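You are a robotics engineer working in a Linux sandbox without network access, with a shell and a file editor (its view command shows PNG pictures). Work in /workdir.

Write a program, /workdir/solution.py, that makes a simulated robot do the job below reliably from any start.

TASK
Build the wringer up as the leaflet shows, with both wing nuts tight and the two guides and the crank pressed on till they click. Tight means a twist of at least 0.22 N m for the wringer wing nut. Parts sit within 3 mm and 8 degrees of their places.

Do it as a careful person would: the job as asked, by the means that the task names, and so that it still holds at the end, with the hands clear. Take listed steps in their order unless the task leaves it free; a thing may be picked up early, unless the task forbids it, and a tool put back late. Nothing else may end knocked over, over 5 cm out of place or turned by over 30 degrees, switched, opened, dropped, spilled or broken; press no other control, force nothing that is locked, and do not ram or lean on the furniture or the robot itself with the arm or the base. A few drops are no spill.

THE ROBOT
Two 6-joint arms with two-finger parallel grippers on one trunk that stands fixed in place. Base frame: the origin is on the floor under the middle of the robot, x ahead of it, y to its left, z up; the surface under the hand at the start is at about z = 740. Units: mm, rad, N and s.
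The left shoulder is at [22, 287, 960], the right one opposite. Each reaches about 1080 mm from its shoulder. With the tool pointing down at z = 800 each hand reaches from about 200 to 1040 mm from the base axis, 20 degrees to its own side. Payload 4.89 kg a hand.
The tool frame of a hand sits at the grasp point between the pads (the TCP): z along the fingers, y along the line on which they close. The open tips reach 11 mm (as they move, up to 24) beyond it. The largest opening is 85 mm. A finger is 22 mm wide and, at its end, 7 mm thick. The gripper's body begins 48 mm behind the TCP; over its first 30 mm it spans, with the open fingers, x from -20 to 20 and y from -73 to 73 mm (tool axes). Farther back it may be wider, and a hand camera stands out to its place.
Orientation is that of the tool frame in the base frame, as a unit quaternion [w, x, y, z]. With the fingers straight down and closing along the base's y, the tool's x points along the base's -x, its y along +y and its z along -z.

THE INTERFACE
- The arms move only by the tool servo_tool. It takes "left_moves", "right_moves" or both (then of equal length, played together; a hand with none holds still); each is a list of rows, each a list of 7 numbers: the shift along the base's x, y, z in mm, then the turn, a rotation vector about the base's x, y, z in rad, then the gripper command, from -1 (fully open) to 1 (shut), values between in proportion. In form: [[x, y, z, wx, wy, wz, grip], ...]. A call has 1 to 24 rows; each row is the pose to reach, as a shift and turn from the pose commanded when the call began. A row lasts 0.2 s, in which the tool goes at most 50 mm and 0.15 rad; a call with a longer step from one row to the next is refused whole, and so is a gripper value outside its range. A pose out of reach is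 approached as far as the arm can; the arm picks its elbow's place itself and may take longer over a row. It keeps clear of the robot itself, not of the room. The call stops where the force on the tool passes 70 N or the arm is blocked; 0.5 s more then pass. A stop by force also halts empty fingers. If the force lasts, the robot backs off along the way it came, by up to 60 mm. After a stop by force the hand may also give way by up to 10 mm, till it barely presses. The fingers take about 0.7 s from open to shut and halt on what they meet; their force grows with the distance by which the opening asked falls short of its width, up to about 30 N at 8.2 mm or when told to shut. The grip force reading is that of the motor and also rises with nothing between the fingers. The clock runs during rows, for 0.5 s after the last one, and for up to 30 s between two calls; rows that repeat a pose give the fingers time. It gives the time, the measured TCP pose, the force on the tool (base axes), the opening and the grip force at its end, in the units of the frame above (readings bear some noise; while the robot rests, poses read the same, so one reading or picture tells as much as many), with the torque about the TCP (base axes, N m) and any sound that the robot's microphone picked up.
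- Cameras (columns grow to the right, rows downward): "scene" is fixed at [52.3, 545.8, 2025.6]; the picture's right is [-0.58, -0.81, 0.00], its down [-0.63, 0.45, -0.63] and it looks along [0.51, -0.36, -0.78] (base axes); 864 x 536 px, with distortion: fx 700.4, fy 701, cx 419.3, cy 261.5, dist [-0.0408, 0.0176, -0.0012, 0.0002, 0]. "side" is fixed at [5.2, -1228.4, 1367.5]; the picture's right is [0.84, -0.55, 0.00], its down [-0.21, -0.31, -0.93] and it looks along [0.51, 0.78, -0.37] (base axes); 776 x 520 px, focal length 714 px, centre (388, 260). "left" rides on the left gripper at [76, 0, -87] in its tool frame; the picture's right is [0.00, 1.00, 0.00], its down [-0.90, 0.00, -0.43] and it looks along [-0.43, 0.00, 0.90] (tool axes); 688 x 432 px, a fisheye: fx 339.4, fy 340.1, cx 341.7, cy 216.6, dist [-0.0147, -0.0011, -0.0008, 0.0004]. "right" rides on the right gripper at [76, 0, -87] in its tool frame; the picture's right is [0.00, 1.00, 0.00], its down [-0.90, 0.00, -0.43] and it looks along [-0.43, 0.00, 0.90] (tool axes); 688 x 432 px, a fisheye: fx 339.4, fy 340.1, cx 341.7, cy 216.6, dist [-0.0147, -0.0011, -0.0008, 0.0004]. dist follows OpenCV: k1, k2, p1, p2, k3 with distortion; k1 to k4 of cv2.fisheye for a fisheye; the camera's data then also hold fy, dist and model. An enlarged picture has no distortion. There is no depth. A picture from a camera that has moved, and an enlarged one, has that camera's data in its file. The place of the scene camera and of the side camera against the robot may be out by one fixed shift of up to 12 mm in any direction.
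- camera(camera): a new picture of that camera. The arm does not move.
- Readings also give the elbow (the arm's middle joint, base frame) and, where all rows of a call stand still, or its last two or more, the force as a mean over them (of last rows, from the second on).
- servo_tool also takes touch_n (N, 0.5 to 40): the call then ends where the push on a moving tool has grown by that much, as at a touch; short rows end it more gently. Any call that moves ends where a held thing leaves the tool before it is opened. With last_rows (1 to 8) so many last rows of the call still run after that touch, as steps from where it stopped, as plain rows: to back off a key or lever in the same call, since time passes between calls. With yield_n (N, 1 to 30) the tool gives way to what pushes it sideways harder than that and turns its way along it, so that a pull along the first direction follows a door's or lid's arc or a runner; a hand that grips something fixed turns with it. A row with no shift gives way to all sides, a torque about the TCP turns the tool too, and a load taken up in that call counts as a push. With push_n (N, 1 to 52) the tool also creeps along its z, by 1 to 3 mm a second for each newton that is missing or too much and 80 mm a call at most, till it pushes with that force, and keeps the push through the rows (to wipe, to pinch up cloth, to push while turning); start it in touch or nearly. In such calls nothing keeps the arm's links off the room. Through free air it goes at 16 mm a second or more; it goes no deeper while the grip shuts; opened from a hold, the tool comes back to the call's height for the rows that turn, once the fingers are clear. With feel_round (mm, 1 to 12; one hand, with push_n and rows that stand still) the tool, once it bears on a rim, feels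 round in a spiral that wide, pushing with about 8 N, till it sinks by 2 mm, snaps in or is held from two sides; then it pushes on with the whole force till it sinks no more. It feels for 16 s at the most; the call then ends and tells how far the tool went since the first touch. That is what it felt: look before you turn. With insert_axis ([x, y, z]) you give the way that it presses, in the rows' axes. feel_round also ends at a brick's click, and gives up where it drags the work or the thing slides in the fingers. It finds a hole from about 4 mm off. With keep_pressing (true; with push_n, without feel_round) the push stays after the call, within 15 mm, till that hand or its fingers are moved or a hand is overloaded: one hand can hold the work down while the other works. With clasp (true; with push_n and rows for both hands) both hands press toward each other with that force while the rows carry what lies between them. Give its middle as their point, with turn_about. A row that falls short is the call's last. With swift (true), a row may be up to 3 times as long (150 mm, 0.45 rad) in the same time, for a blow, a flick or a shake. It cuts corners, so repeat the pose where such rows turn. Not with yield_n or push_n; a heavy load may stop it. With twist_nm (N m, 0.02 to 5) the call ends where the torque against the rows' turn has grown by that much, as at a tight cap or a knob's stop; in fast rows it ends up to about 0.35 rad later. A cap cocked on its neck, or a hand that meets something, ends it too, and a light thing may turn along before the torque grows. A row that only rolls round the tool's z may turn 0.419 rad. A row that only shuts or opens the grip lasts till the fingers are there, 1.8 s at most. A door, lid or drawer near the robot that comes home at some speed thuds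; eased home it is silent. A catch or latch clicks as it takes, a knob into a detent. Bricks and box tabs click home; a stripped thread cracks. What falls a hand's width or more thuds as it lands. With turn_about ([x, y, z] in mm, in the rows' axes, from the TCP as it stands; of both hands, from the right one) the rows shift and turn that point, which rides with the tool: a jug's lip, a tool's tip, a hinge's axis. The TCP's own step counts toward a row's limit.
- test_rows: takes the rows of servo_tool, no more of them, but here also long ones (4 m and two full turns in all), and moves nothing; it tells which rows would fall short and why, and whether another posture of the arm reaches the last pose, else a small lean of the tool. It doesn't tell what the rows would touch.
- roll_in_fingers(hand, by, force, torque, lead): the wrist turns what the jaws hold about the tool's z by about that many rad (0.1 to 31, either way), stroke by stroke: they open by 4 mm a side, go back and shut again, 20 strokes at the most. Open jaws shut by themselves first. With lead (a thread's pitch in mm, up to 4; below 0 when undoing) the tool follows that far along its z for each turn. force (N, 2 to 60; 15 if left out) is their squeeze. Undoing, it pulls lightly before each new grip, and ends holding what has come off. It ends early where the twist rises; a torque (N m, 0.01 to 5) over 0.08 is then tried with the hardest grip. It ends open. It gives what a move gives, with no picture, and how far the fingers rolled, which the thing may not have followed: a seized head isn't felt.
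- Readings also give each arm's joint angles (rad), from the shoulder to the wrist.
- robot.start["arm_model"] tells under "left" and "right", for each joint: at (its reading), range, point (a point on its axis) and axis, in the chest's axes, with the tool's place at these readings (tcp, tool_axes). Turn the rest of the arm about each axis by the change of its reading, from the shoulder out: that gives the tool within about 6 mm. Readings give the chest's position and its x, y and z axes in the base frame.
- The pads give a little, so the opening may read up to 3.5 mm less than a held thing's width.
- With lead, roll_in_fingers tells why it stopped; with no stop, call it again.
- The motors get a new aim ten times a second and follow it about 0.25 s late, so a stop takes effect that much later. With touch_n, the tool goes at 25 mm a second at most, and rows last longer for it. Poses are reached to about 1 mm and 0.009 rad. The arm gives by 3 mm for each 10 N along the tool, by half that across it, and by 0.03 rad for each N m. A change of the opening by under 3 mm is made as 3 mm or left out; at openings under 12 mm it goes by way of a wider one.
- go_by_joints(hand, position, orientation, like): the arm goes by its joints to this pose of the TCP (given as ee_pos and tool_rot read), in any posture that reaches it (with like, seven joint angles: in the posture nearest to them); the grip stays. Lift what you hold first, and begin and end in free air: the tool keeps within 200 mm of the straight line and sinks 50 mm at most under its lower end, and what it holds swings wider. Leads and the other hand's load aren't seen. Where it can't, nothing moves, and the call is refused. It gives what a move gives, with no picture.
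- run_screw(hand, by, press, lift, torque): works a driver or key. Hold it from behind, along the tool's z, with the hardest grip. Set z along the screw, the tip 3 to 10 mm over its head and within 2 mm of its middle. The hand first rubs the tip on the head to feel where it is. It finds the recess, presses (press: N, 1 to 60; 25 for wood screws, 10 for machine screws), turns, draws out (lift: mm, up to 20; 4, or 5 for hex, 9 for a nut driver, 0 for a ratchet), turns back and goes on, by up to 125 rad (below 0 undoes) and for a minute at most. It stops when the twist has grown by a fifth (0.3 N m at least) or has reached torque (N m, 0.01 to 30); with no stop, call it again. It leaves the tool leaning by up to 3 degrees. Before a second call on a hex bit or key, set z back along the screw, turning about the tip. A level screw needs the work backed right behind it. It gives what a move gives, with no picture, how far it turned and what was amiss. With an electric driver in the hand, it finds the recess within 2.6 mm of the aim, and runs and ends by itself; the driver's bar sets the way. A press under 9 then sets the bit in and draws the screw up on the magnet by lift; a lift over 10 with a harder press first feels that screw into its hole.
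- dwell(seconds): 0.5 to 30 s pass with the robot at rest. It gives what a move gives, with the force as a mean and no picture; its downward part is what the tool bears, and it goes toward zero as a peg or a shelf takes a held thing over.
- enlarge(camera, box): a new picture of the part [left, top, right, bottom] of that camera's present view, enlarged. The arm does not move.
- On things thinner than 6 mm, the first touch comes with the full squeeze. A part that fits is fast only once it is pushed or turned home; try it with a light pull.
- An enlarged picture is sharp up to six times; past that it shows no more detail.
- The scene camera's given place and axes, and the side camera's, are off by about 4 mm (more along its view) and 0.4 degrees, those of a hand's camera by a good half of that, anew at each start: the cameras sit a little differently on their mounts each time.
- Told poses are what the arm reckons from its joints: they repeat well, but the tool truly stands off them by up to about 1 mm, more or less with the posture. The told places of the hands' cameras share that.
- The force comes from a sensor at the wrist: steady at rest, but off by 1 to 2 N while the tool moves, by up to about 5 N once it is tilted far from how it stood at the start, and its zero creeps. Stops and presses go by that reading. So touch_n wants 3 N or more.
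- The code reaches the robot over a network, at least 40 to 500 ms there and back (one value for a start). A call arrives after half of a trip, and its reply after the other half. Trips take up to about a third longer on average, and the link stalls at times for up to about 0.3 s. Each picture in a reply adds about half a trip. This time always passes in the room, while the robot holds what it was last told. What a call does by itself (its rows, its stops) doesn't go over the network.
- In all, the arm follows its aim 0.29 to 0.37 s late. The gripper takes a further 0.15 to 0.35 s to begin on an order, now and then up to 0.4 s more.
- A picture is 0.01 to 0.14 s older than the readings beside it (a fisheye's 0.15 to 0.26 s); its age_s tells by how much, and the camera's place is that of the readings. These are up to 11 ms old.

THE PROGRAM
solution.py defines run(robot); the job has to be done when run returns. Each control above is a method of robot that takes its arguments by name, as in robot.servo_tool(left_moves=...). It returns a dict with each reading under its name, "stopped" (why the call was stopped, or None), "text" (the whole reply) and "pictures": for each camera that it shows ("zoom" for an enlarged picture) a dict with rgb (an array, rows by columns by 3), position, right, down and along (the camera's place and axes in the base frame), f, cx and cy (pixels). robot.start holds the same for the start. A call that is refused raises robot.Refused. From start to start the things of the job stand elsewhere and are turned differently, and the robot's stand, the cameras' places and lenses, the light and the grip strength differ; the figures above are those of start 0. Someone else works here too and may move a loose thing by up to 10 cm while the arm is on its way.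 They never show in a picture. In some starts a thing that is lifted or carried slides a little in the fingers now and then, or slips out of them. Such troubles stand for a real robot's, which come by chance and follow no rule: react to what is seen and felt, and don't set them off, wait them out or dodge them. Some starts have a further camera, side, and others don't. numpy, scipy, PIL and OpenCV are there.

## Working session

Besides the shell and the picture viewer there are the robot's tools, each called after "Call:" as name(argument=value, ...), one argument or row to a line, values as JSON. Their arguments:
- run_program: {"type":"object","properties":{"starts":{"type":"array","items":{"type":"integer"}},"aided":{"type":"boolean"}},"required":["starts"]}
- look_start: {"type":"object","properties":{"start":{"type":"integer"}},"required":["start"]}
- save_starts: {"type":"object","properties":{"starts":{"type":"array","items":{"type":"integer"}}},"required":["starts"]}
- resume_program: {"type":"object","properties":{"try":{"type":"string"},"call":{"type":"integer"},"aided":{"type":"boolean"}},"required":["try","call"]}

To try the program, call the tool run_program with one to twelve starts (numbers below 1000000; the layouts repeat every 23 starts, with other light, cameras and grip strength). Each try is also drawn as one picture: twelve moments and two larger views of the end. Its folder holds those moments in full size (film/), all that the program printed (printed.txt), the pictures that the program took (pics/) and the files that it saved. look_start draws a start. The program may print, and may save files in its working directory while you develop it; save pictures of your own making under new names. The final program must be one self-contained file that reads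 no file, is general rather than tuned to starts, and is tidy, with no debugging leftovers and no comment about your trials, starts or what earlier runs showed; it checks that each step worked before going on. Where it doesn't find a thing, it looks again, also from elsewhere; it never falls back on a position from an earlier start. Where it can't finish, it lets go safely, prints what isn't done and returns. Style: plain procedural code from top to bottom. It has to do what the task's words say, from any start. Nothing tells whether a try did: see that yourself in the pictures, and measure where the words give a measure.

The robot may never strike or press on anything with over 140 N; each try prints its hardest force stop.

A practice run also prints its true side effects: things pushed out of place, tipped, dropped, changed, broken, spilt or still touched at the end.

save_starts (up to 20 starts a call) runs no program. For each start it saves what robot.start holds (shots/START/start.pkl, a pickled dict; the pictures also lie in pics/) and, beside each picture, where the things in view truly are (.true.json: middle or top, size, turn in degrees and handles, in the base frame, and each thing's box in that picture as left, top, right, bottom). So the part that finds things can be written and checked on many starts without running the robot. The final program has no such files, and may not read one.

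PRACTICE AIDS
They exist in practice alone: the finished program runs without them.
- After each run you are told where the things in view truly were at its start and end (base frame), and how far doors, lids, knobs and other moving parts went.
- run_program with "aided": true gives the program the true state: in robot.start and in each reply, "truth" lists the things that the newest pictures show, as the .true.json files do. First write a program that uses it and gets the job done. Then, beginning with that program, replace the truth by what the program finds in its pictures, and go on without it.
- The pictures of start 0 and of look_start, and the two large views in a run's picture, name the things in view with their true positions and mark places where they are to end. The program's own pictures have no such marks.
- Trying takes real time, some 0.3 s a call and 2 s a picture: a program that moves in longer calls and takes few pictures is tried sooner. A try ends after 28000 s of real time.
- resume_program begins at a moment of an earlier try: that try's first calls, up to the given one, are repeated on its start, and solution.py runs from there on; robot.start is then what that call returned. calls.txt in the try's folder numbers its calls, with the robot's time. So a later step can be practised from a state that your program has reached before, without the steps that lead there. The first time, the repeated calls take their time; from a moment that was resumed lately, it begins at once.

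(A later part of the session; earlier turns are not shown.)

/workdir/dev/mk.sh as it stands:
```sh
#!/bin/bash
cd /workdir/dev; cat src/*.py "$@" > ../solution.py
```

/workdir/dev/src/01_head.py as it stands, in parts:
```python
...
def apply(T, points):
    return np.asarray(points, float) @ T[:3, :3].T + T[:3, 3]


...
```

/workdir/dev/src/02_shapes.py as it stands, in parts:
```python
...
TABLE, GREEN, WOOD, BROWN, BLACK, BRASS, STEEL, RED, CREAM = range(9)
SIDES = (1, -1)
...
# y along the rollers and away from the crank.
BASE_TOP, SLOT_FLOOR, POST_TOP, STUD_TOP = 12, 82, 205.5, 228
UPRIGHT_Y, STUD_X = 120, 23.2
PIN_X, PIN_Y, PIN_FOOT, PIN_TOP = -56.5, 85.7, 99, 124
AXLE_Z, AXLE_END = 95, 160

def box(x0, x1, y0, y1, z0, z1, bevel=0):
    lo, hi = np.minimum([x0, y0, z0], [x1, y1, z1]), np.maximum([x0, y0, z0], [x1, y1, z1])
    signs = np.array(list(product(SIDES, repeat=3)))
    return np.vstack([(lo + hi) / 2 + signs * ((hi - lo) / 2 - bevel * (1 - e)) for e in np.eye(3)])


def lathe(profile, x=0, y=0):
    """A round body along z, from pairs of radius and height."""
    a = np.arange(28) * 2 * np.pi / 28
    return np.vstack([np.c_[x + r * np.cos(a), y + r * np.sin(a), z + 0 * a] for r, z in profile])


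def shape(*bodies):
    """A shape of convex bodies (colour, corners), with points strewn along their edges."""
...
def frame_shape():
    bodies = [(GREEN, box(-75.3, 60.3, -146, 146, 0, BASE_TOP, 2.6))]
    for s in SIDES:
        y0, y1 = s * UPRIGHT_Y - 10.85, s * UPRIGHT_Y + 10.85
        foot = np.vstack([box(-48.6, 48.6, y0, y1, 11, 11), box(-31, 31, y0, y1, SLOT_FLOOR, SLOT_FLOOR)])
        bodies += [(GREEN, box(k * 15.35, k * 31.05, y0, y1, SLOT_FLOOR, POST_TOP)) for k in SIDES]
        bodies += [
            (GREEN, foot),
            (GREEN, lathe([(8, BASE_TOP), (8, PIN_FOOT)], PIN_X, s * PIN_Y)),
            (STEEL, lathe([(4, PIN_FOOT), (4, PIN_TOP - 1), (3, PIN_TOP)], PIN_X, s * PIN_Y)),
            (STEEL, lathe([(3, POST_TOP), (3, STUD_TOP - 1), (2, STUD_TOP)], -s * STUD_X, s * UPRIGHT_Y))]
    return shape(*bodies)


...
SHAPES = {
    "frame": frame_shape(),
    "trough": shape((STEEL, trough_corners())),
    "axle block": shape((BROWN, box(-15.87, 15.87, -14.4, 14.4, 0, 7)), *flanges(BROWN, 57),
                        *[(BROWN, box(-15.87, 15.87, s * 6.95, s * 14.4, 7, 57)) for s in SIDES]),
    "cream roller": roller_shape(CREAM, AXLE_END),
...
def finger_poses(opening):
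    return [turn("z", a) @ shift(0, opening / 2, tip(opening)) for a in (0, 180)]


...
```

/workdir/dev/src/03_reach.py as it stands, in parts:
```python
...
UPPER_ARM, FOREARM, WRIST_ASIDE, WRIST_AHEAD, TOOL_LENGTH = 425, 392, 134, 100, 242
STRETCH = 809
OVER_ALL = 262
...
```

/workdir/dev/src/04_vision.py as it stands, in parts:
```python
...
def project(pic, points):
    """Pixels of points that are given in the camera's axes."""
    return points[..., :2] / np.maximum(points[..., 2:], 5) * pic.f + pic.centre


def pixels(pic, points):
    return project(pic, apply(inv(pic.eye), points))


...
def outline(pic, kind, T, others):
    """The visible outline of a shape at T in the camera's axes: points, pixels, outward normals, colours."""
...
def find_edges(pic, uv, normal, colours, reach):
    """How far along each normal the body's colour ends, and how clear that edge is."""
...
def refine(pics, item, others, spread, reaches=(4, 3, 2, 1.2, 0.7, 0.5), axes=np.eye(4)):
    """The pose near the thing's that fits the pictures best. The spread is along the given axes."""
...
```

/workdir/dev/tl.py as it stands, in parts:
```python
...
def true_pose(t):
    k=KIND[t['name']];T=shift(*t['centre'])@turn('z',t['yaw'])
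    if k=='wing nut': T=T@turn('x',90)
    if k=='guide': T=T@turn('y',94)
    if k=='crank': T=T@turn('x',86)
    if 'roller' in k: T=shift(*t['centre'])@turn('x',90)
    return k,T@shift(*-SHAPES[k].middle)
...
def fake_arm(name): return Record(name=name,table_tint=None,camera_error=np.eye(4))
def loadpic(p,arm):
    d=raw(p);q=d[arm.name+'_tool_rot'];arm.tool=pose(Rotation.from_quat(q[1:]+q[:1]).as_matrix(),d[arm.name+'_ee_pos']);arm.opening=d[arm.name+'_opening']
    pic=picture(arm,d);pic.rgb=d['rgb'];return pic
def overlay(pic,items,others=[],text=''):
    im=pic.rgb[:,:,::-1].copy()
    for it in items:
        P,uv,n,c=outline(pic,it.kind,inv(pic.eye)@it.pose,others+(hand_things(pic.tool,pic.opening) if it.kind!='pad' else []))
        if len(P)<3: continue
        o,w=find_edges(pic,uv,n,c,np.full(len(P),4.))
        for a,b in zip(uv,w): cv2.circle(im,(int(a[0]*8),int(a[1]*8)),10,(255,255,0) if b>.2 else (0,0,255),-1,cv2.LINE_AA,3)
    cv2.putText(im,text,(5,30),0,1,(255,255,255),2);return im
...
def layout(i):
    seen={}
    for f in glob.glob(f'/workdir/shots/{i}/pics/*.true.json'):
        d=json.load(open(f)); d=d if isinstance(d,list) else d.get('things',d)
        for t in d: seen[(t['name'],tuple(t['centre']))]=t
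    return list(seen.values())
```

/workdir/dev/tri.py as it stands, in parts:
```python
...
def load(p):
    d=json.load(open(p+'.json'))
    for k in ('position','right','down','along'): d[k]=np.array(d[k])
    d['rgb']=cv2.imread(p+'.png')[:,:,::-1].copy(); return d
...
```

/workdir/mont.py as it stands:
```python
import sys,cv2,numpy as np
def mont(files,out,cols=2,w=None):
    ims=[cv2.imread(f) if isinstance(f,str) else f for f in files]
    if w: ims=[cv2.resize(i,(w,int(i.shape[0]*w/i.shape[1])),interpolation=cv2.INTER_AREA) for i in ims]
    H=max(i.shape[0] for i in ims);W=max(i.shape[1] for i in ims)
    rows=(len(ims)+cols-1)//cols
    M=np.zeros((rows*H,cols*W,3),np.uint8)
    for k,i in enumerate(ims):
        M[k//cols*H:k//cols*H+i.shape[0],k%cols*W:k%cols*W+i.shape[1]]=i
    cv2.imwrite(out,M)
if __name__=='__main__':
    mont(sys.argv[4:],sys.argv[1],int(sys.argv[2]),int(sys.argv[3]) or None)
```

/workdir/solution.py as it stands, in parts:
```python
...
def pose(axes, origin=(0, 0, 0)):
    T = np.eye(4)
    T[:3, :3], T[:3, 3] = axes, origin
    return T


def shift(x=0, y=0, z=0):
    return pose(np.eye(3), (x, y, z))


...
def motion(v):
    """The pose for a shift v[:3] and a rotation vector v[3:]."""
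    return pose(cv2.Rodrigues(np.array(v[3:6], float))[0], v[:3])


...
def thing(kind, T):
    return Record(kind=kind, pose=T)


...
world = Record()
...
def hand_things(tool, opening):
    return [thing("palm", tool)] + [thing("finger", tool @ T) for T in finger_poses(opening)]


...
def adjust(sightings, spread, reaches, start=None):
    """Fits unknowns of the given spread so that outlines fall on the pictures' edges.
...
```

```bash
cd /workdir/dev && sed -i 's/^STRETCH = 809/STRETCH = 813/' src/03_reach.py
cat > c3.py <<'E'
from tl import *
import pickle
world.table_z=740;ims=[]
for D,fy in(('../runs/006_start0/',-100),('../runs/006_start10/',50)):
    arms={h:fake_arm(h) for h in('left','right')};F=shift(850,fy,740)
    for h,arm in arms.items():
        C=[loadpic(D+f'c{h}{j}',arm) for j in range(6)]
        pl=[lambda x,p=p,j=j:np.diag([1+x[12],1+x[12],1,1])@inv(p.told@motion(x[:6])@motion(x[16+6*j:22+6*j]))@F@motion(x[6:12])@np.diag([*(1+x[13:16]),1]) for j,p in enumerate(C)]
        sight=[(p,'frame',f,hand_things(p.tool,p.opening)) for p,f in zip(C,pl)]
        for sf,ss in((1e-6,1e-6),(.01,1e-6),(1e-6,.01),(.01,.01)):
            x,ag=adjust(sight,[1.5]*3+[.004]*3+[8,8,4,.001,.001,.05,sf,ss,ss,ss]+([.3]*3+[.0005]*3)*6,(6,4,3,2,1,.6,.5))
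            print(D[-8:],h[0],round(ag,2),x[:3],x[3:6]*1000,x[6:9],x[9:16]*1000)
        if h=='right' and fy<0:
          for p,f in zip(C,pl):
            p.eye=F@inv(f(x));ims.append(overlay(p,[thing('frame',F)]))
mont(ims,'../pics/m1.png',3,640)
E
python3 c3.py
```

```text
_start0/ l 0.68 [-0.32 -2.72 -3.18] [ 1.45 -2.28 -7.56] [ 0.47  0.59 -1.5 ] [ 0.68 -1.91 -1.19 -0.   -0.    0.   -0.  ]
_start0/ l 0.68 [-0.4  -2.83 -2.09] [ 1.1  -2.12 -7.67] [ 0.43  0.6  -1.43] [ 0.71 -1.97 -0.95 -3.49 -0.    0.   -0.  ]
_start0/ l 0.68 [-0.36 -2.97 -1.43] [ 1.11 -2.13 -7.92] [ 0.16  0.72 -0.21] [ 0.72 -1.23 -0.71 -0.   -7.95 -4.8  -8.31]
_start0/ l 0.68 [-0.44 -3.08 -0.79] [ 0.56 -1.98 -8.1 ] [ 0.16  0.7  -0.3 ] [ 0.8  -1.01 -0.42 -4.33 -5.5  -2.65 -6.93]
_start0/ r 0.66 [-1.19  0.07 -0.36] [-2.15 -3.46 -3.31] [-0.47  1.75 -0.48] [ 0.7  -1.79  3.01 -0.   -0.    0.   -0.  ]
_start0/ r 0.66 [-1.18  0.04 -0.15] [-2.25 -3.51 -3.26] [-0.48  1.75 -0.47] [ 0.7  -1.78  2.95 -0.72 -0.    0.   -0.  ]
_start0/ r 0.66 [-1.2   0.02 -0.21] [-2.3  -3.44 -3.08] [-0.61  1.74  0.14] [ 0.68 -0.91  2.77 -0.   -1.44 -0.16 -3.96]
_start0/ r 0.66 [-1.16 -0.03  0.05] [-2.74 -3.55 -2.91] [-0.66  1.74  0.1 ] [ 0.69 -0.72  2.59 -2.96  0.43  1.49 -2.81]
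start10/ l 0.68 [0.24 2.25 1.12] [-6.47 -2.   -1.09] [ 1.13 -0.19 -2.03] [-0.04 -1.11 -0.79 -0.   -0.    0.   -0.  ]
start10/ l 0.68 [0.18 2.1  2.08] [-6.95 -1.82 -1.25] [ 1.08 -0.18 -1.98] [-0.04 -1.1  -0.56 -3.23 -0.    0.   -0.  ]
start10/ l 0.68 [0.27 2.15 1.06] [-6.76 -2.08 -1.23] [ 1.05 -0.18 -1.67] [ 0.04 -0.66 -0.45 -0.   -2.72  0.8  -2.04]
start10/ l 0.68 [0.18 2.07 1.52] [-7.45 -1.84 -1.45] [ 1.   -0.2  -1.78] [ 0.04 -0.38 -0.14 -4.57  0.21  3.38 -0.23]
start10/ r 0.68 [ 2.24 -0.23  0.34] [ 3.64 -1.09 -4.13] [ 0.28  0.69 -2.61] [ 0.18  0.26  0.56 -0.   -0.    0.   -0.  ]
start10/ r 0.68 [ 2.26 -0.28  0.78] [ 3.49 -1.16 -4.08] [ 0.26  0.68 -2.58] [ 0.18  0.27  0.49 -1.42 -0.    0.   -0.  ]
start10/ r 0.68 [ 2.23 -0.34  0.65] [ 3.35 -1.08 -3.91] [ 0.15  0.65 -2.01] [ 0.07  0.97  0.38 -0.   -2.44 -0.6  -3.66]
start10/ r 0.68 [ 2.29 -0.42  1.05] [ 2.94 -1.21 -3.74] [ 0.13  0.66 -2.07] [ 0.06  1.15  0.17 -3.04 -0.72  0.99 -2.68]
```

View /workdir/pics/m1.png

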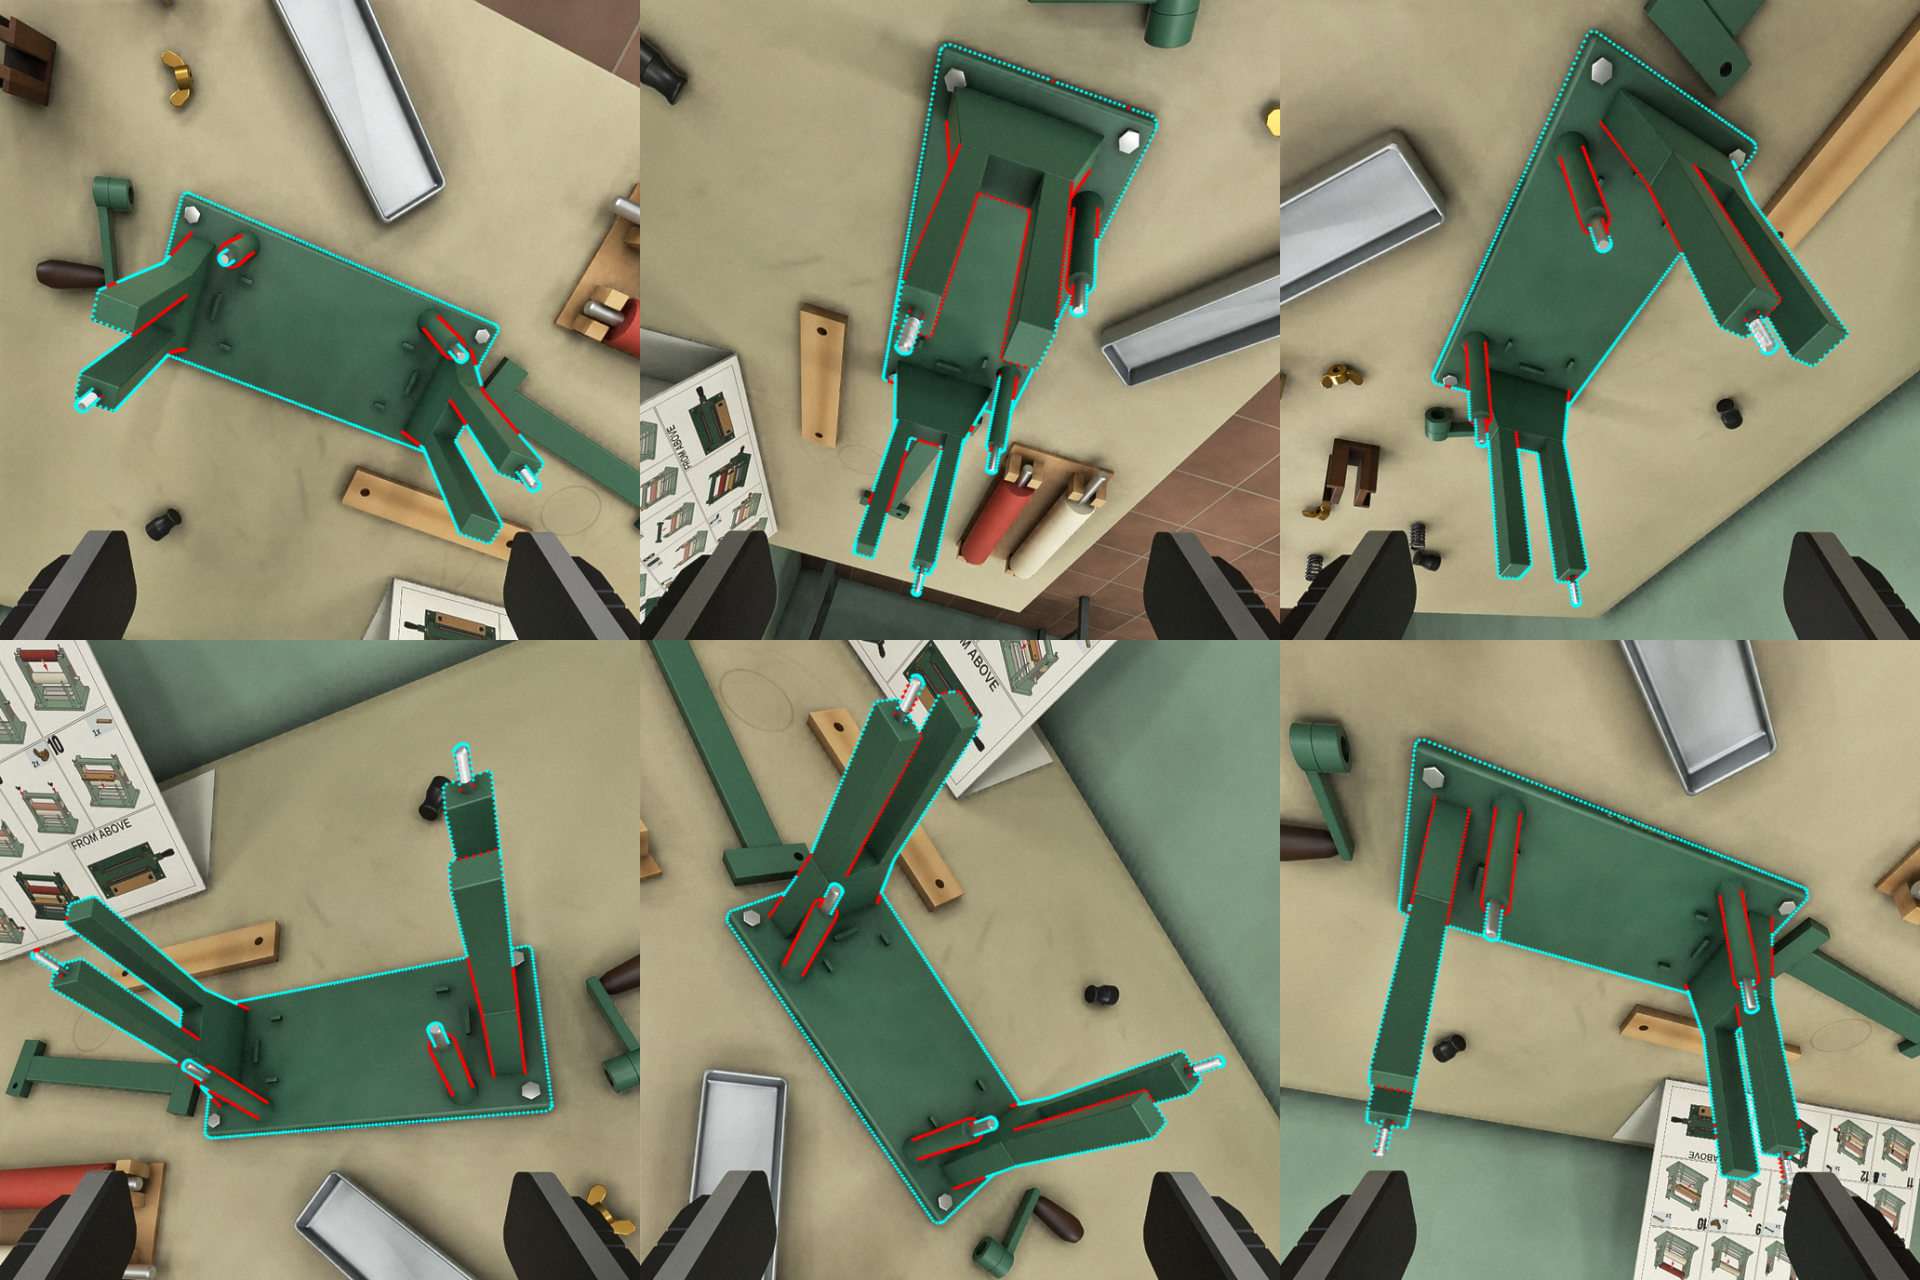

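```bash
cd /workdir/dev && cat > fitdims.py <<'E'
from tl import *
def jac_points(bodies_fn,d,points):
    """derivative of edge points wrt dims, through the corners of their edge"""
    B=bodies_fn(d);C=np.vstack([b[1] for b in B]);dC=[]
    for k in d:
        e=dict(d);e[k]+=1e-3;dC.append((np.vstack([b[1] for b in bodies_fn(e)])-C)*1e3)
    dC=np.array(dC);E=set();o=0
    for _,P in B:
        for s in ConvexHull(P).simplices:
            for a,b in((0,1),(1,2),(0,2)): E.add((o+min(s[a],s[b]),o+max(s[a],s[b])))
        o+=len(P)
    E=np.array(list(E));A=C[E[:,0]];V=C[E[:,1]]-A;out={}
    for p in points:
        t=(((p-A)*V).sum(1)/(V*V).sum(1)).clip(0,1);i=norm(A+t[:,None]*V-p,axis=1).argmin()
        out[tuple(p)]=dC[:,E[i,0]]*(1-t[i])+dC[:,E[i,1]]*t[i]
    return out
def fit(kind,bodies_fn,d,groups,sd=1.5,iters=(2,1.2,.8,.6),bias=.3):
    """groups: [sightings, spread, x]"""
    d=dict(d);d0=np.array(list(d.values()),float);n=len(d)+1;b=0
    for reach in iters:
        SHAPES[kind]=shape(*bodies_fn(d));JP=jac_points(bodies_fn,d,SHAPES[kind].points)
        H=np.diag([1/sd**2]*len(d)+[1/bias**2]);g=H@np.r_[d0-np.array(list(d.values())),0];res=[]
        for G in groups:
            sight,spread,x=G;spread=np.array(spread,float);x,ag=adjust(sight,spread,(reach,reach/2),x);G[2]=x
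            m=len(x);A=np.zeros((n+m,n+m));A[n:,n:]=np.eye(m);r=np.r_[np.zeros(n),-x/spread]
            for pic,k,placed,others in sight:
                T=placed(x);P,uv,nr,c=outline(pic,k,T,others)
                if len(P)<5: continue
                sc=pic.f/apply(T,P)[:,2];span=np.minimum(reach*sc+2,60);o,w=find_edges(pic,uv,nr,c,span);res+=list((o/sc)[w>.3])
                w=w/(1+(o/(.5*span))**2)/(1.5+.3*sc)
                Jx=[((project(pic,apply(placed(x+1e-3*s),P))-uv)*nr).sum(1)*1e3 for s in np.diag(spread)]
                if k==kind:
                    dP=np.array([JP[tuple(p)] for p in P]);Jd=[((project(pic,apply(T,P+1e-3*dP[:,i]))-uv)*nr).sum(1)*1e3 for i in range(len(d))]
                else: Jd=[0*o]*len(d)
                J=np.array(Jd+[np.ones(len(P))]+Jx)*w;A+=J@J.T;r+=J@(o*w)
            K=A[:n,n:]@inv(A[n:,n:]);H+=A[:n,:n]-K@A[n:,:n];g+=r[:n]-K@r[n:]
        s=np.linalg.solve(H,g);e=np.sqrt(np.diag(inv(H)))
        for i,k in enumerate(d): d[k]+=s[i]
    print(kind,' '.join(f'{k}={v:.2f}({e[i]:.2f})' for i,(k,v) in enumerate(d.items())),'bias',s[-1].round(2),'med mm',np.median(np.abs(res)).round(3))
    SHAPES[kind]=shape(*bodies_fn(d));return d
E
cat > f1.py <<'E'
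from fitdims import *
import pickle
world.table_z=740
def fb(d):
    d=Record(**d);B=[(GREEN,box(d.x0,d.x1,-d.by,d.by,0,d.bt,d.bev))]
    for s in SIDES:
        y0,y1=s*d.uy-d.ut,s*d.uy+d.ut
        B+=[(GREEN,box(k*d.xi,k*d.xo,y0,y1,d.sf-1,d.pt,d.pb)) for k in SIDES]
        B+=[(GREEN,np.vstack([box(-d.fx,d.fx,y0,y1,11,11),box(-d.xo,d.xo,y0,y1,d.sf,d.sf)])),(GREEN,lathe([(d.r1,12),(d.r1,d.pf)],d.px,s*d.py)),
         (STEEL,lathe([(d.r2,d.pf),(d.r2,d.ptop-1),(d.r2-1,d.ptop)],d.px,s*d.py)),(STEEL,lathe([(d.r3,d.pt),(d.r3,d.st-1),(d.r3-1,d.st)],-s*d.sx,s*d.uy))]
    return B
d=dict(x0=-75.3,x1=60.3,by=146,bt=12,bev=2.6,uy=120,ut=10.85,xi=15.35,xo=31.05,sf=82,pt=205.5,pb=.4,fx=48.6,r1=8,pf=99,px=-56.5,py=85.7,r2=4,ptop=124,r3=3,st=228,sx=23.2)
groups=[];names=[]
for D in sorted(glob.glob('../runs/00[56]_start*/')):
    fy=json.load(open(D+'truth.json'))[4]['centre'][1]-330;F=shift(850,fy,740)
    for h in('left','right'):
        arm=fake_arm(h);C=[loadpic(f[:-4],arm) for f in sorted(glob.glob(D+f'c{h}?.png'))]
        for p in C: p.rgb=None
        sight=[(p,'frame',lambda x,p=p,j=j,F=F:inv(p.told@motion(x[:6])@motion(x[12+6*j:18+6*j]))@F@motion(x[6:12]),hand_things(p.tool,p.opening)) for j,p in enumerate(C)]
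        sp=[1.5]*3+[.004]*3+[2,2,.5,.001,.001,.005]+([.3]*3+[.0005]*3)*len(C)
        groups.append([sight,sp,adjust(sight,sp,(6,4,3))[0]]);names.append((D,h))
fit('frame',fb,d,groups)
for n,G in zip(names,groups): x=G[2];print(n[0][-12:],n[1][0],x[:3],x[3:6]*1e3,x[6:9],x[9:12]*1e3)
print(np.mean([G[2][:12] for G in groups],0)*([1]*3+[1e3]*3+[1]*3+[1e3]*3))
pickle.dump({n:G[2] for n,G in zip(names,groups)},open('cal.pkl','wb'))
E
time python3 f1.py
```

```text
frame x0=-74.98(0.09) x1=59.52(0.08) by=144.84(0.12) bt=11.86(0.21) bev=2.55(0.11) uy=119.29(0.09) ut=10.87(0.04) xi=15.23(0.06) xo=30.90(0.06) sf=79.89(0.17) pt=203.41(0.17) pb=0.47(0.05) fx=47.79(0.11) r1=7.76(0.08) pf=97.95(0.27) px=-56.26(0.06) py=85.26(0.07) r2=3.88(0.05) ptop=122.56(0.14) r3=2.92(0.04) st=225.40(0.18) sx=23.00(0.04) bias -0.11 med mm 0.133
005_start10/ l [-0.32  1.79  2.99] [-6.62 -0.38 -1.67] [ 0.87 -0.41 -0.09] [-0.2  -0.33  0.16]
005_start10/ r [1.26 0.01 1.85] [ 3.14  0.37 -5.73] [0.07 0.39 0.17] [-0.06  1.21  3.28]
005_start11/ l [-2.39  0.61 -2.65] [-2.97 -3.47  3.8 ] [ 0.6   0.55 -0.42] [-1.22 -0.51 -0.58]
005_start11/ r [ 0.44 -2.35 -3.67] [-3.04  1.25 -3.57] [ 0.67  0.3  -0.09] [-0.91 -0.53 -1.73]
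005_start14/ l [-2.08  1.31 -1.17] [ 0.8  -1.54  2.65] [ 0.51 -0.87 -0.25] [-0.43 -0.61 -1.05]
005_start14/ r [ 0.65 -0.66  3.22] [-1.02 -0.18  1.45] [0.28 0.   0.22] [ 0.13 -0.83 -0.82]
005_start17/ l [ 0.68  1.02 -1.08] [-2.11 -2.36  1.28] [ 0.74  0.48 -0.22] [ 0.57 -0.24 -0.84]
005_start17/ r [0.53 0.02 0.29] [2.09 0.42 0.87] [ 0.81  0.32 -0.03] [-0.2  -0.22 -0.65]
005_start23/ l [-1.77 -1.26 -0.65] [-2.9  -2.75  1.3 ] [-0.18 -1.34 -0.22] [-0.73  0.   -3.64]
005_start23/ r [-2.32  3.21 -2.07] [ 1.47 -7.27 -2.7 ] [-0.49 -0.37 -0.56] [-1.02  0.16 -2.16]
/005_start8/ l [-1.59  0.38 -4.35] [ 0.41 -3.51 -0.01] [-0.53 -0.59 -0.54] [-0.31  0.47  0.08]
/005_start8/ r [-0.29  1.04  0.21] [-2.19  2.23  0.65] [-0.39 -0.55 -0.42] [-1.18  0.07  1.13]
/006_start0/ l [-0.4  -3.24 -0.79] [ 0.59 -2.02 -8.19] [0.3  0.75 0.19] [ 0.84 -1.32 -0.57]
/006_start0/ r [-1.12 -0.47  2.27] [-2.41 -3.73 -2.47] [-0.43  1.67  0.82] [ 0.57 -1.41  2.19]
006_start10/ l [0.22 1.76 3.4 ] [-7.06 -1.82 -1.95] [ 0.94 -0.06 -0.25] [-0.12 -0.67 -0.12]
006_start10/ r [ 2.27 -0.58  2.42] [ 2.99 -1.31 -3.41] [ 0.04  0.47 -0.6 ] [0.07 0.77 0.14]
[-0.39  0.16  0.01 -1.18 -1.63 -1.11  0.24  0.04 -0.14 -0.26 -0.25 -0.32]
real	0m20.356s
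user	0m34.193s
sys	0m0.750s
```

```bash
cd /workdir/dev && cat > f2.py <<'E'
from fitdims import *
world.table_z=740
ims=[]
for kind,pre,H in(('yoke','yok',(119,23)),('feed board','boa',(85,0))):
    T0=[true_pose(t)[1] for t in layout(0) if KIND[t['name']]==kind][0]
    for j in range(3):
        f=f'../runs/004_start0/{pre}{j}';d=raw(f)
        h=min(('left','right'),key=lambda h:norm(d[h+'_ee_pos']-d['position']));p=loadpic(f,fake_arm(h))
        T,ag=refine([p],thing(kind,T0),[thing('frame',shift(850,-100,740))],(5,5,5,.01,.01,.05),(6,4,3,2,1,.6,.5))
        o=[]
        for s in SIDES:
            g=np.stack(np.meshgrid(np.arange(-14,14,.1),np.arange(-14,14,.1)),-1)+np.array(H)*s
            uv=pixels(p,apply(T,np.dstack([g,12+0*g[...,0]]).reshape(-1,3))).reshape(280,280,2).astype(np.float32)
            im=cv2.remap(p.rgb,uv,None,cv2.INTER_CUBIC);L=cv2.GaussianBlur(im[...,1].astype(np.float32),(0,0),2)
            a=np.arange(72)*np.pi/36;r=np.arange(20,62,.5);X=(140+np.cos(a)[:,None]*r).astype(np.float32);Y=(140+np.sin(a)[:,None]*r).astype(np.float32)
            rr=r[np.gradient(cv2.remap(L,X,Y,1),axis=1).argmax(1)]/10;A=np.c_[np.cos(a),np.sin(a),0*a+1];w=np.ones(72)
            for _ in range(6): c=np.linalg.lstsq(A*w[:,None],rr*w,rcond=None)[0];w=1/(1+((A@c-rr)/.2)**2)
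            o.append(c+[H[0]*s,H[1]*s,0]);ims.append(im[:,:,::-1])
        print(kind,round(ag,2),T[:3,3],*o,(o[0]-o[1])[:2]/2)
mont(ims,'../pics/m1.png',6,200)
E
python3 f2.py
```

```text
yoke 0.92 [858.82 191.08 740.16] [119.04  22.88   3.73] [-119.27  -23.07    3.71] [119.15  22.97]
yoke 0.88 [858.   186.25 739.26] [119.4   22.83   3.5 ] [-118.68  -23.24    3.75] [119.04  23.04]
yoke 0.93 [859.09 189.28 740.94] [118.97  22.61   3.52] [-118.86  -23.49    3.7 ] [118.91  23.05]
feed board 1.0 [977.5   90.2  741.54] [85.08 -0.19  4.76] [-84.91  -0.15   4.77] [84.99 -0.02]
feed board 1.0 [975.82  85.86 741.54] [84.84 -0.23  4.68] [-84.99  -0.17   4.78] [84.91 -0.03]
feed board 1.0 [975.61  88.25 742.94] [84.79 -0.25  4.69] [-85.05  -0.27   4.7 ] [84.92  0.01]
```

View /workdir/pics/m1.png

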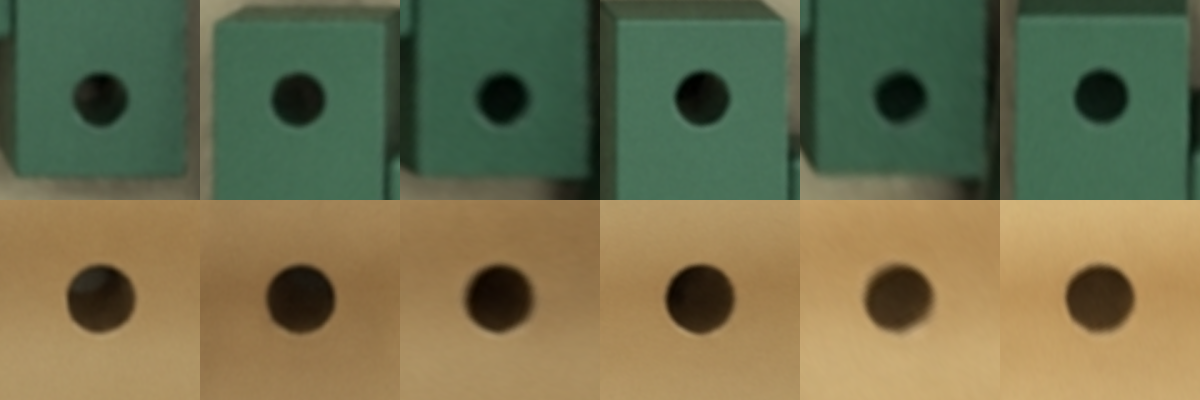

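```bash
cd /workdir/dev && python3 - <<'E'
p='src/02_shapes.py';s=open(p).read()
for a,b in [("= 12, 82, 205.5, 228","= 12, 80, 203, 225"),("= 120, 23.2","= 119, 23"),("= -56.5, 85.7, 99, 124","= -56, 85, 98, 122.3"),("= 95, 160","= 93, 160"),
 ("box(-75.3, 60.3, -146, 146, 0, BASE_TOP, 2.6)","box(-74.8, 59.4, -144.5, 144.5, 0, BASE_TOP, 2.55)"),("10.85","10.9"),("-48.6, 48.6","-47.7, 47.7"),
 ("box(k * 15.35, k * 31.05, y0, y1, SLOT_FLOOR, POST_TOP)","box(k * 15.15, k * 30.85, y0, y1, SLOT_FLOOR - 1, POST_TOP, 0.5)")]:
    assert a in s,a; s=s.replace(a,b)
open(p,'w').write(s)
E
cd .. && python3 mont.py pics/m1.png 3 560 runs/006_start0/gleft{0,1,2}.png runs/006_start10/gleft{0,1,2}.png
```

```text
(no output)
```

View /workdir/pics/m1.png

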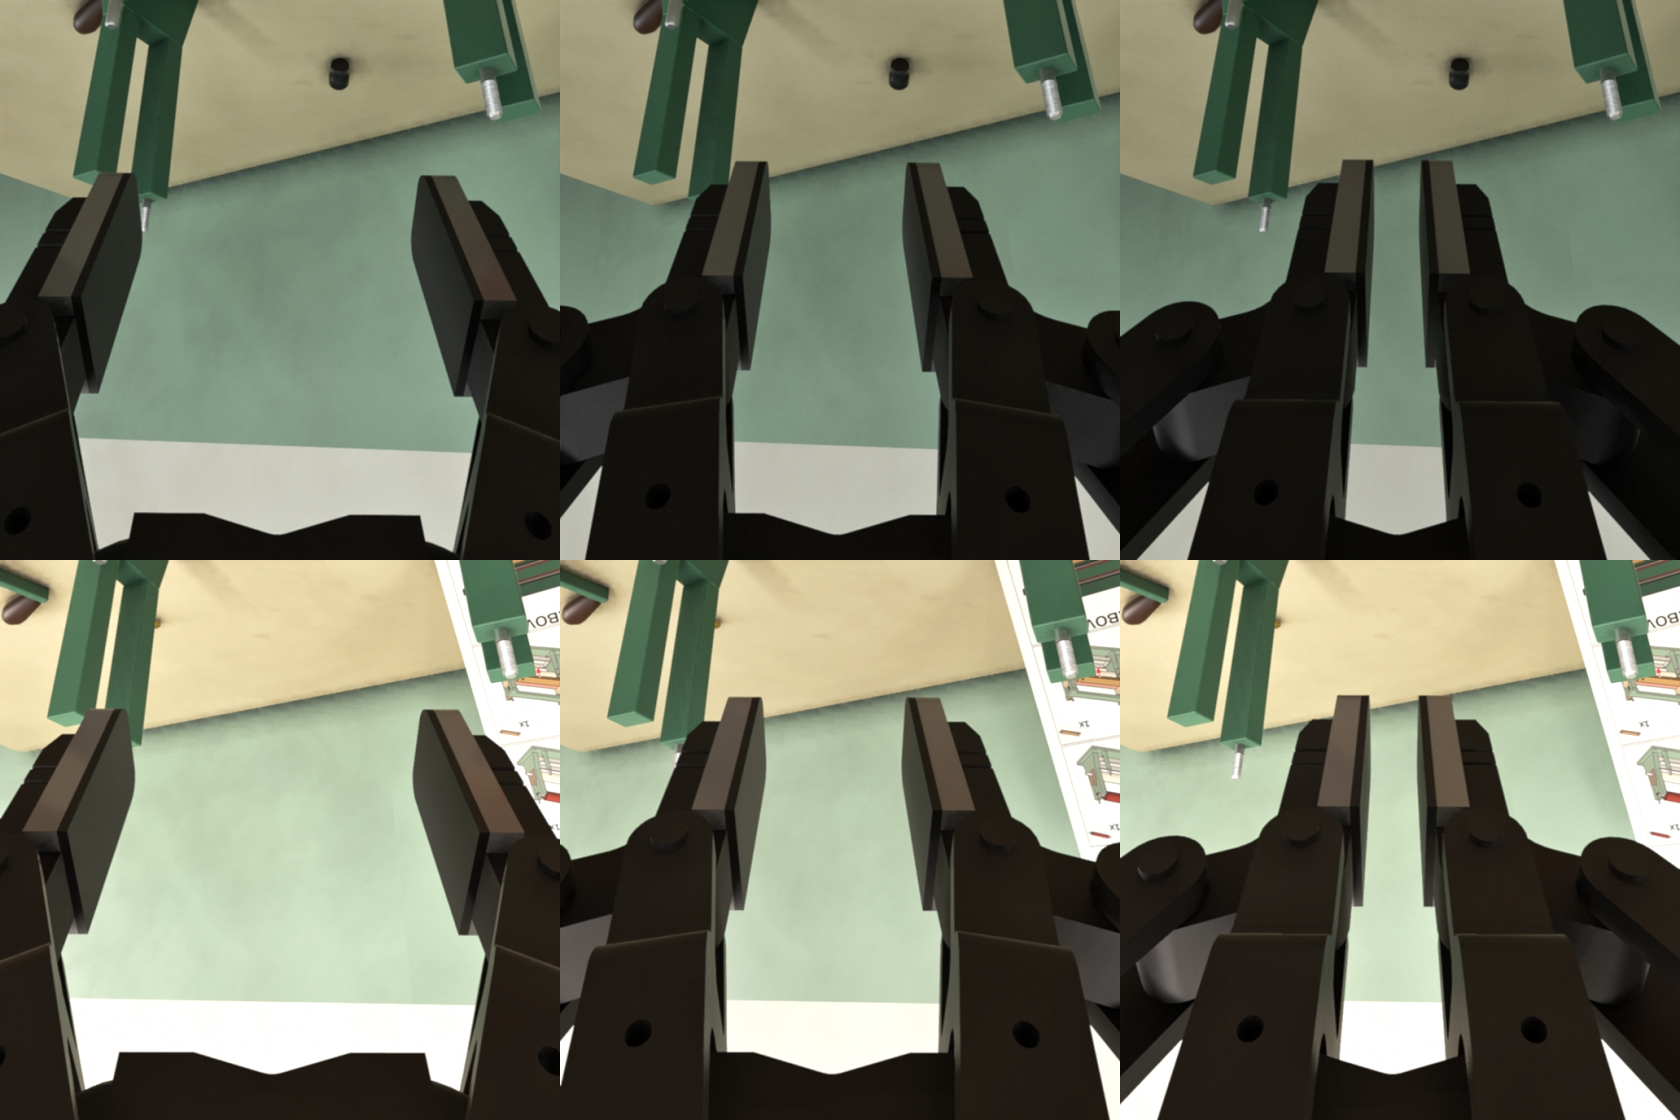

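```bash
cd /workdir/dev && cat > f3.py <<'E'
from fitdims import *
import pickle
world.table_z=740;cal=pickle.load(open('cal.pkl','rb'))
def fb(d):
    d=Record(**d);o=[(d.w,d.z0)]+[(d.w-d.r+d.r*np.cos(a),d.z1-d.r+d.r*np.sin(a)) for a in np.radians([0,22.5,45,67.5,90])]
    return [(BLACK,np.array([[s*x,y+d.toe*z/37,z] for x,z in o for s in SIDES for y in(d.y0,d.y1)]))]
d=dict(w=11,z0=-37.5,z1=0,r=5,y0=-.7,y1=6.6,toe=0)
SHAPES['pad']=shape(*fb(d))
SHAPES['links']=shape((BLACK,np.vstack([box(-9,9,7,12,-30,-2),box(-14,14,7,18,-50,-38)])),(BLACK,np.vstack([box(-20,20,1,32,-55,-40),box(-20,20,-12,40,-75,-75)])))
groups=[];names=[];PP=[]
for (D,h),x0 in cal.items():
    arm=fake_arm(h);loadpic(D+f'c{h}0',arm);C=[loadpic(D+f'g{h}{j}',arm) for j in range(3)];C=[p for p in C if p.opening>5]
    sight=[(p,'pad',lambda x,p=p,T=T,x0=x0:inv(p.told@motion(x0[:6]+x))@p.tool@T,[thing('links',p.tool@T)]) for p in C for T in finger_poses(p.opening)]
    for p in C: p.eye=p.told@motion(x0[:6])
    sp=[.5,.5,.7,.001,.001,.001];groups.append([sight,sp,adjust(sight,sp,(3,2,1))[0]]);names.append((D,h));PP.append(C)
fit('pad',fb,d,groups,iters=(1.5,1,.6,.4,.3))
for n,G in zip(names,groups): x=G[2];print(n[0][-12:],n[1][0],x[:3],x[3:6]*1e3,round(adjust(G[0],G[1],(.3,),x)[1],2))
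ims=[]
for i in(0,12):
  for p in PP[i][:2]:
    p.eye=p.told@motion(cal[names[i]][:6]+groups[i][2]);ims.append(overlay(p,[thing('pad',p.tool@T) for T in finger_poses(p.opening)],[thing('links',p.tool@T) for T in finger_poses(p.opening)]))
mont(ims,'../pics/m1.png',2,600)
E
time python3 f3.py
```

```text
pad w=11.02(0.08) z0=-38.02(0.19) z1=-0.56(0.19) r=4.77(0.28) y0=0.04(0.05) y1=6.71(0.07) toe=-0.04(0.05) bias -0.25 med mm 0.06
005_start10/ l [ 0.27 -0.26  0.27] [ 0.15  0.05 -0.29] 0.87
005_start10/ r [ 0.02 -0.94  0.95] [0.42 0.11 0.52] 0.82
005_start11/ l [-0.32 -0.04  0.91] [ 0.16 -0.18 -0.16] 0.86
005_start11/ r [-0.73  0.    0.34] [ 0.12 -0.39  0.02] 0.84
005_start14/ l [0.6  0.27 0.51] [-0.02  0.13 -0.46] 0.73
005_start14/ r [0.24 0.11 0.19] [ 0.03  0.06 -0.21] 0.66
005_start17/ l [-0.14 -0.01  0.44] [ 0.14 -0.13 -0.15] 0.74
005_start17/ r [-0.81  0.17  0.21] [-0.03 -0.43  0.14] 0.83
005_start23/ l [-0.27  0.52  0.31] [-0.09 -0.16 -0.16] 0.78
005_start23/ r [0.15 0.71 0.37] [-0.22  0.06 -0.33] 0.75
/005_start8/ l [0.36 0.34 0.4 ] [-0.1   0.34  0.28] 0.86
/005_start8/ r [0.86 0.56 1.33] [-0.08  0.3  -0.45] 0.71
/006_start0/ l [-0.58  0.35  0.06] [-0.13 -0.32 -0.06] 0.8
/006_start0/ r [-0.46  0.47 -0.55] [-0.24 -0.36 -0.33] 0.86
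006_start10/ l [-0.42  0.52 -0.62] [-0.26 -0.29 -0.18] 0.79
006_start10/ r [ 0.06 -0.39 -0.47] [ 0.11 -0.01  0.12] 0.94
real	0m4.420s
user	0m4.703s
sys	0m0.440s
```

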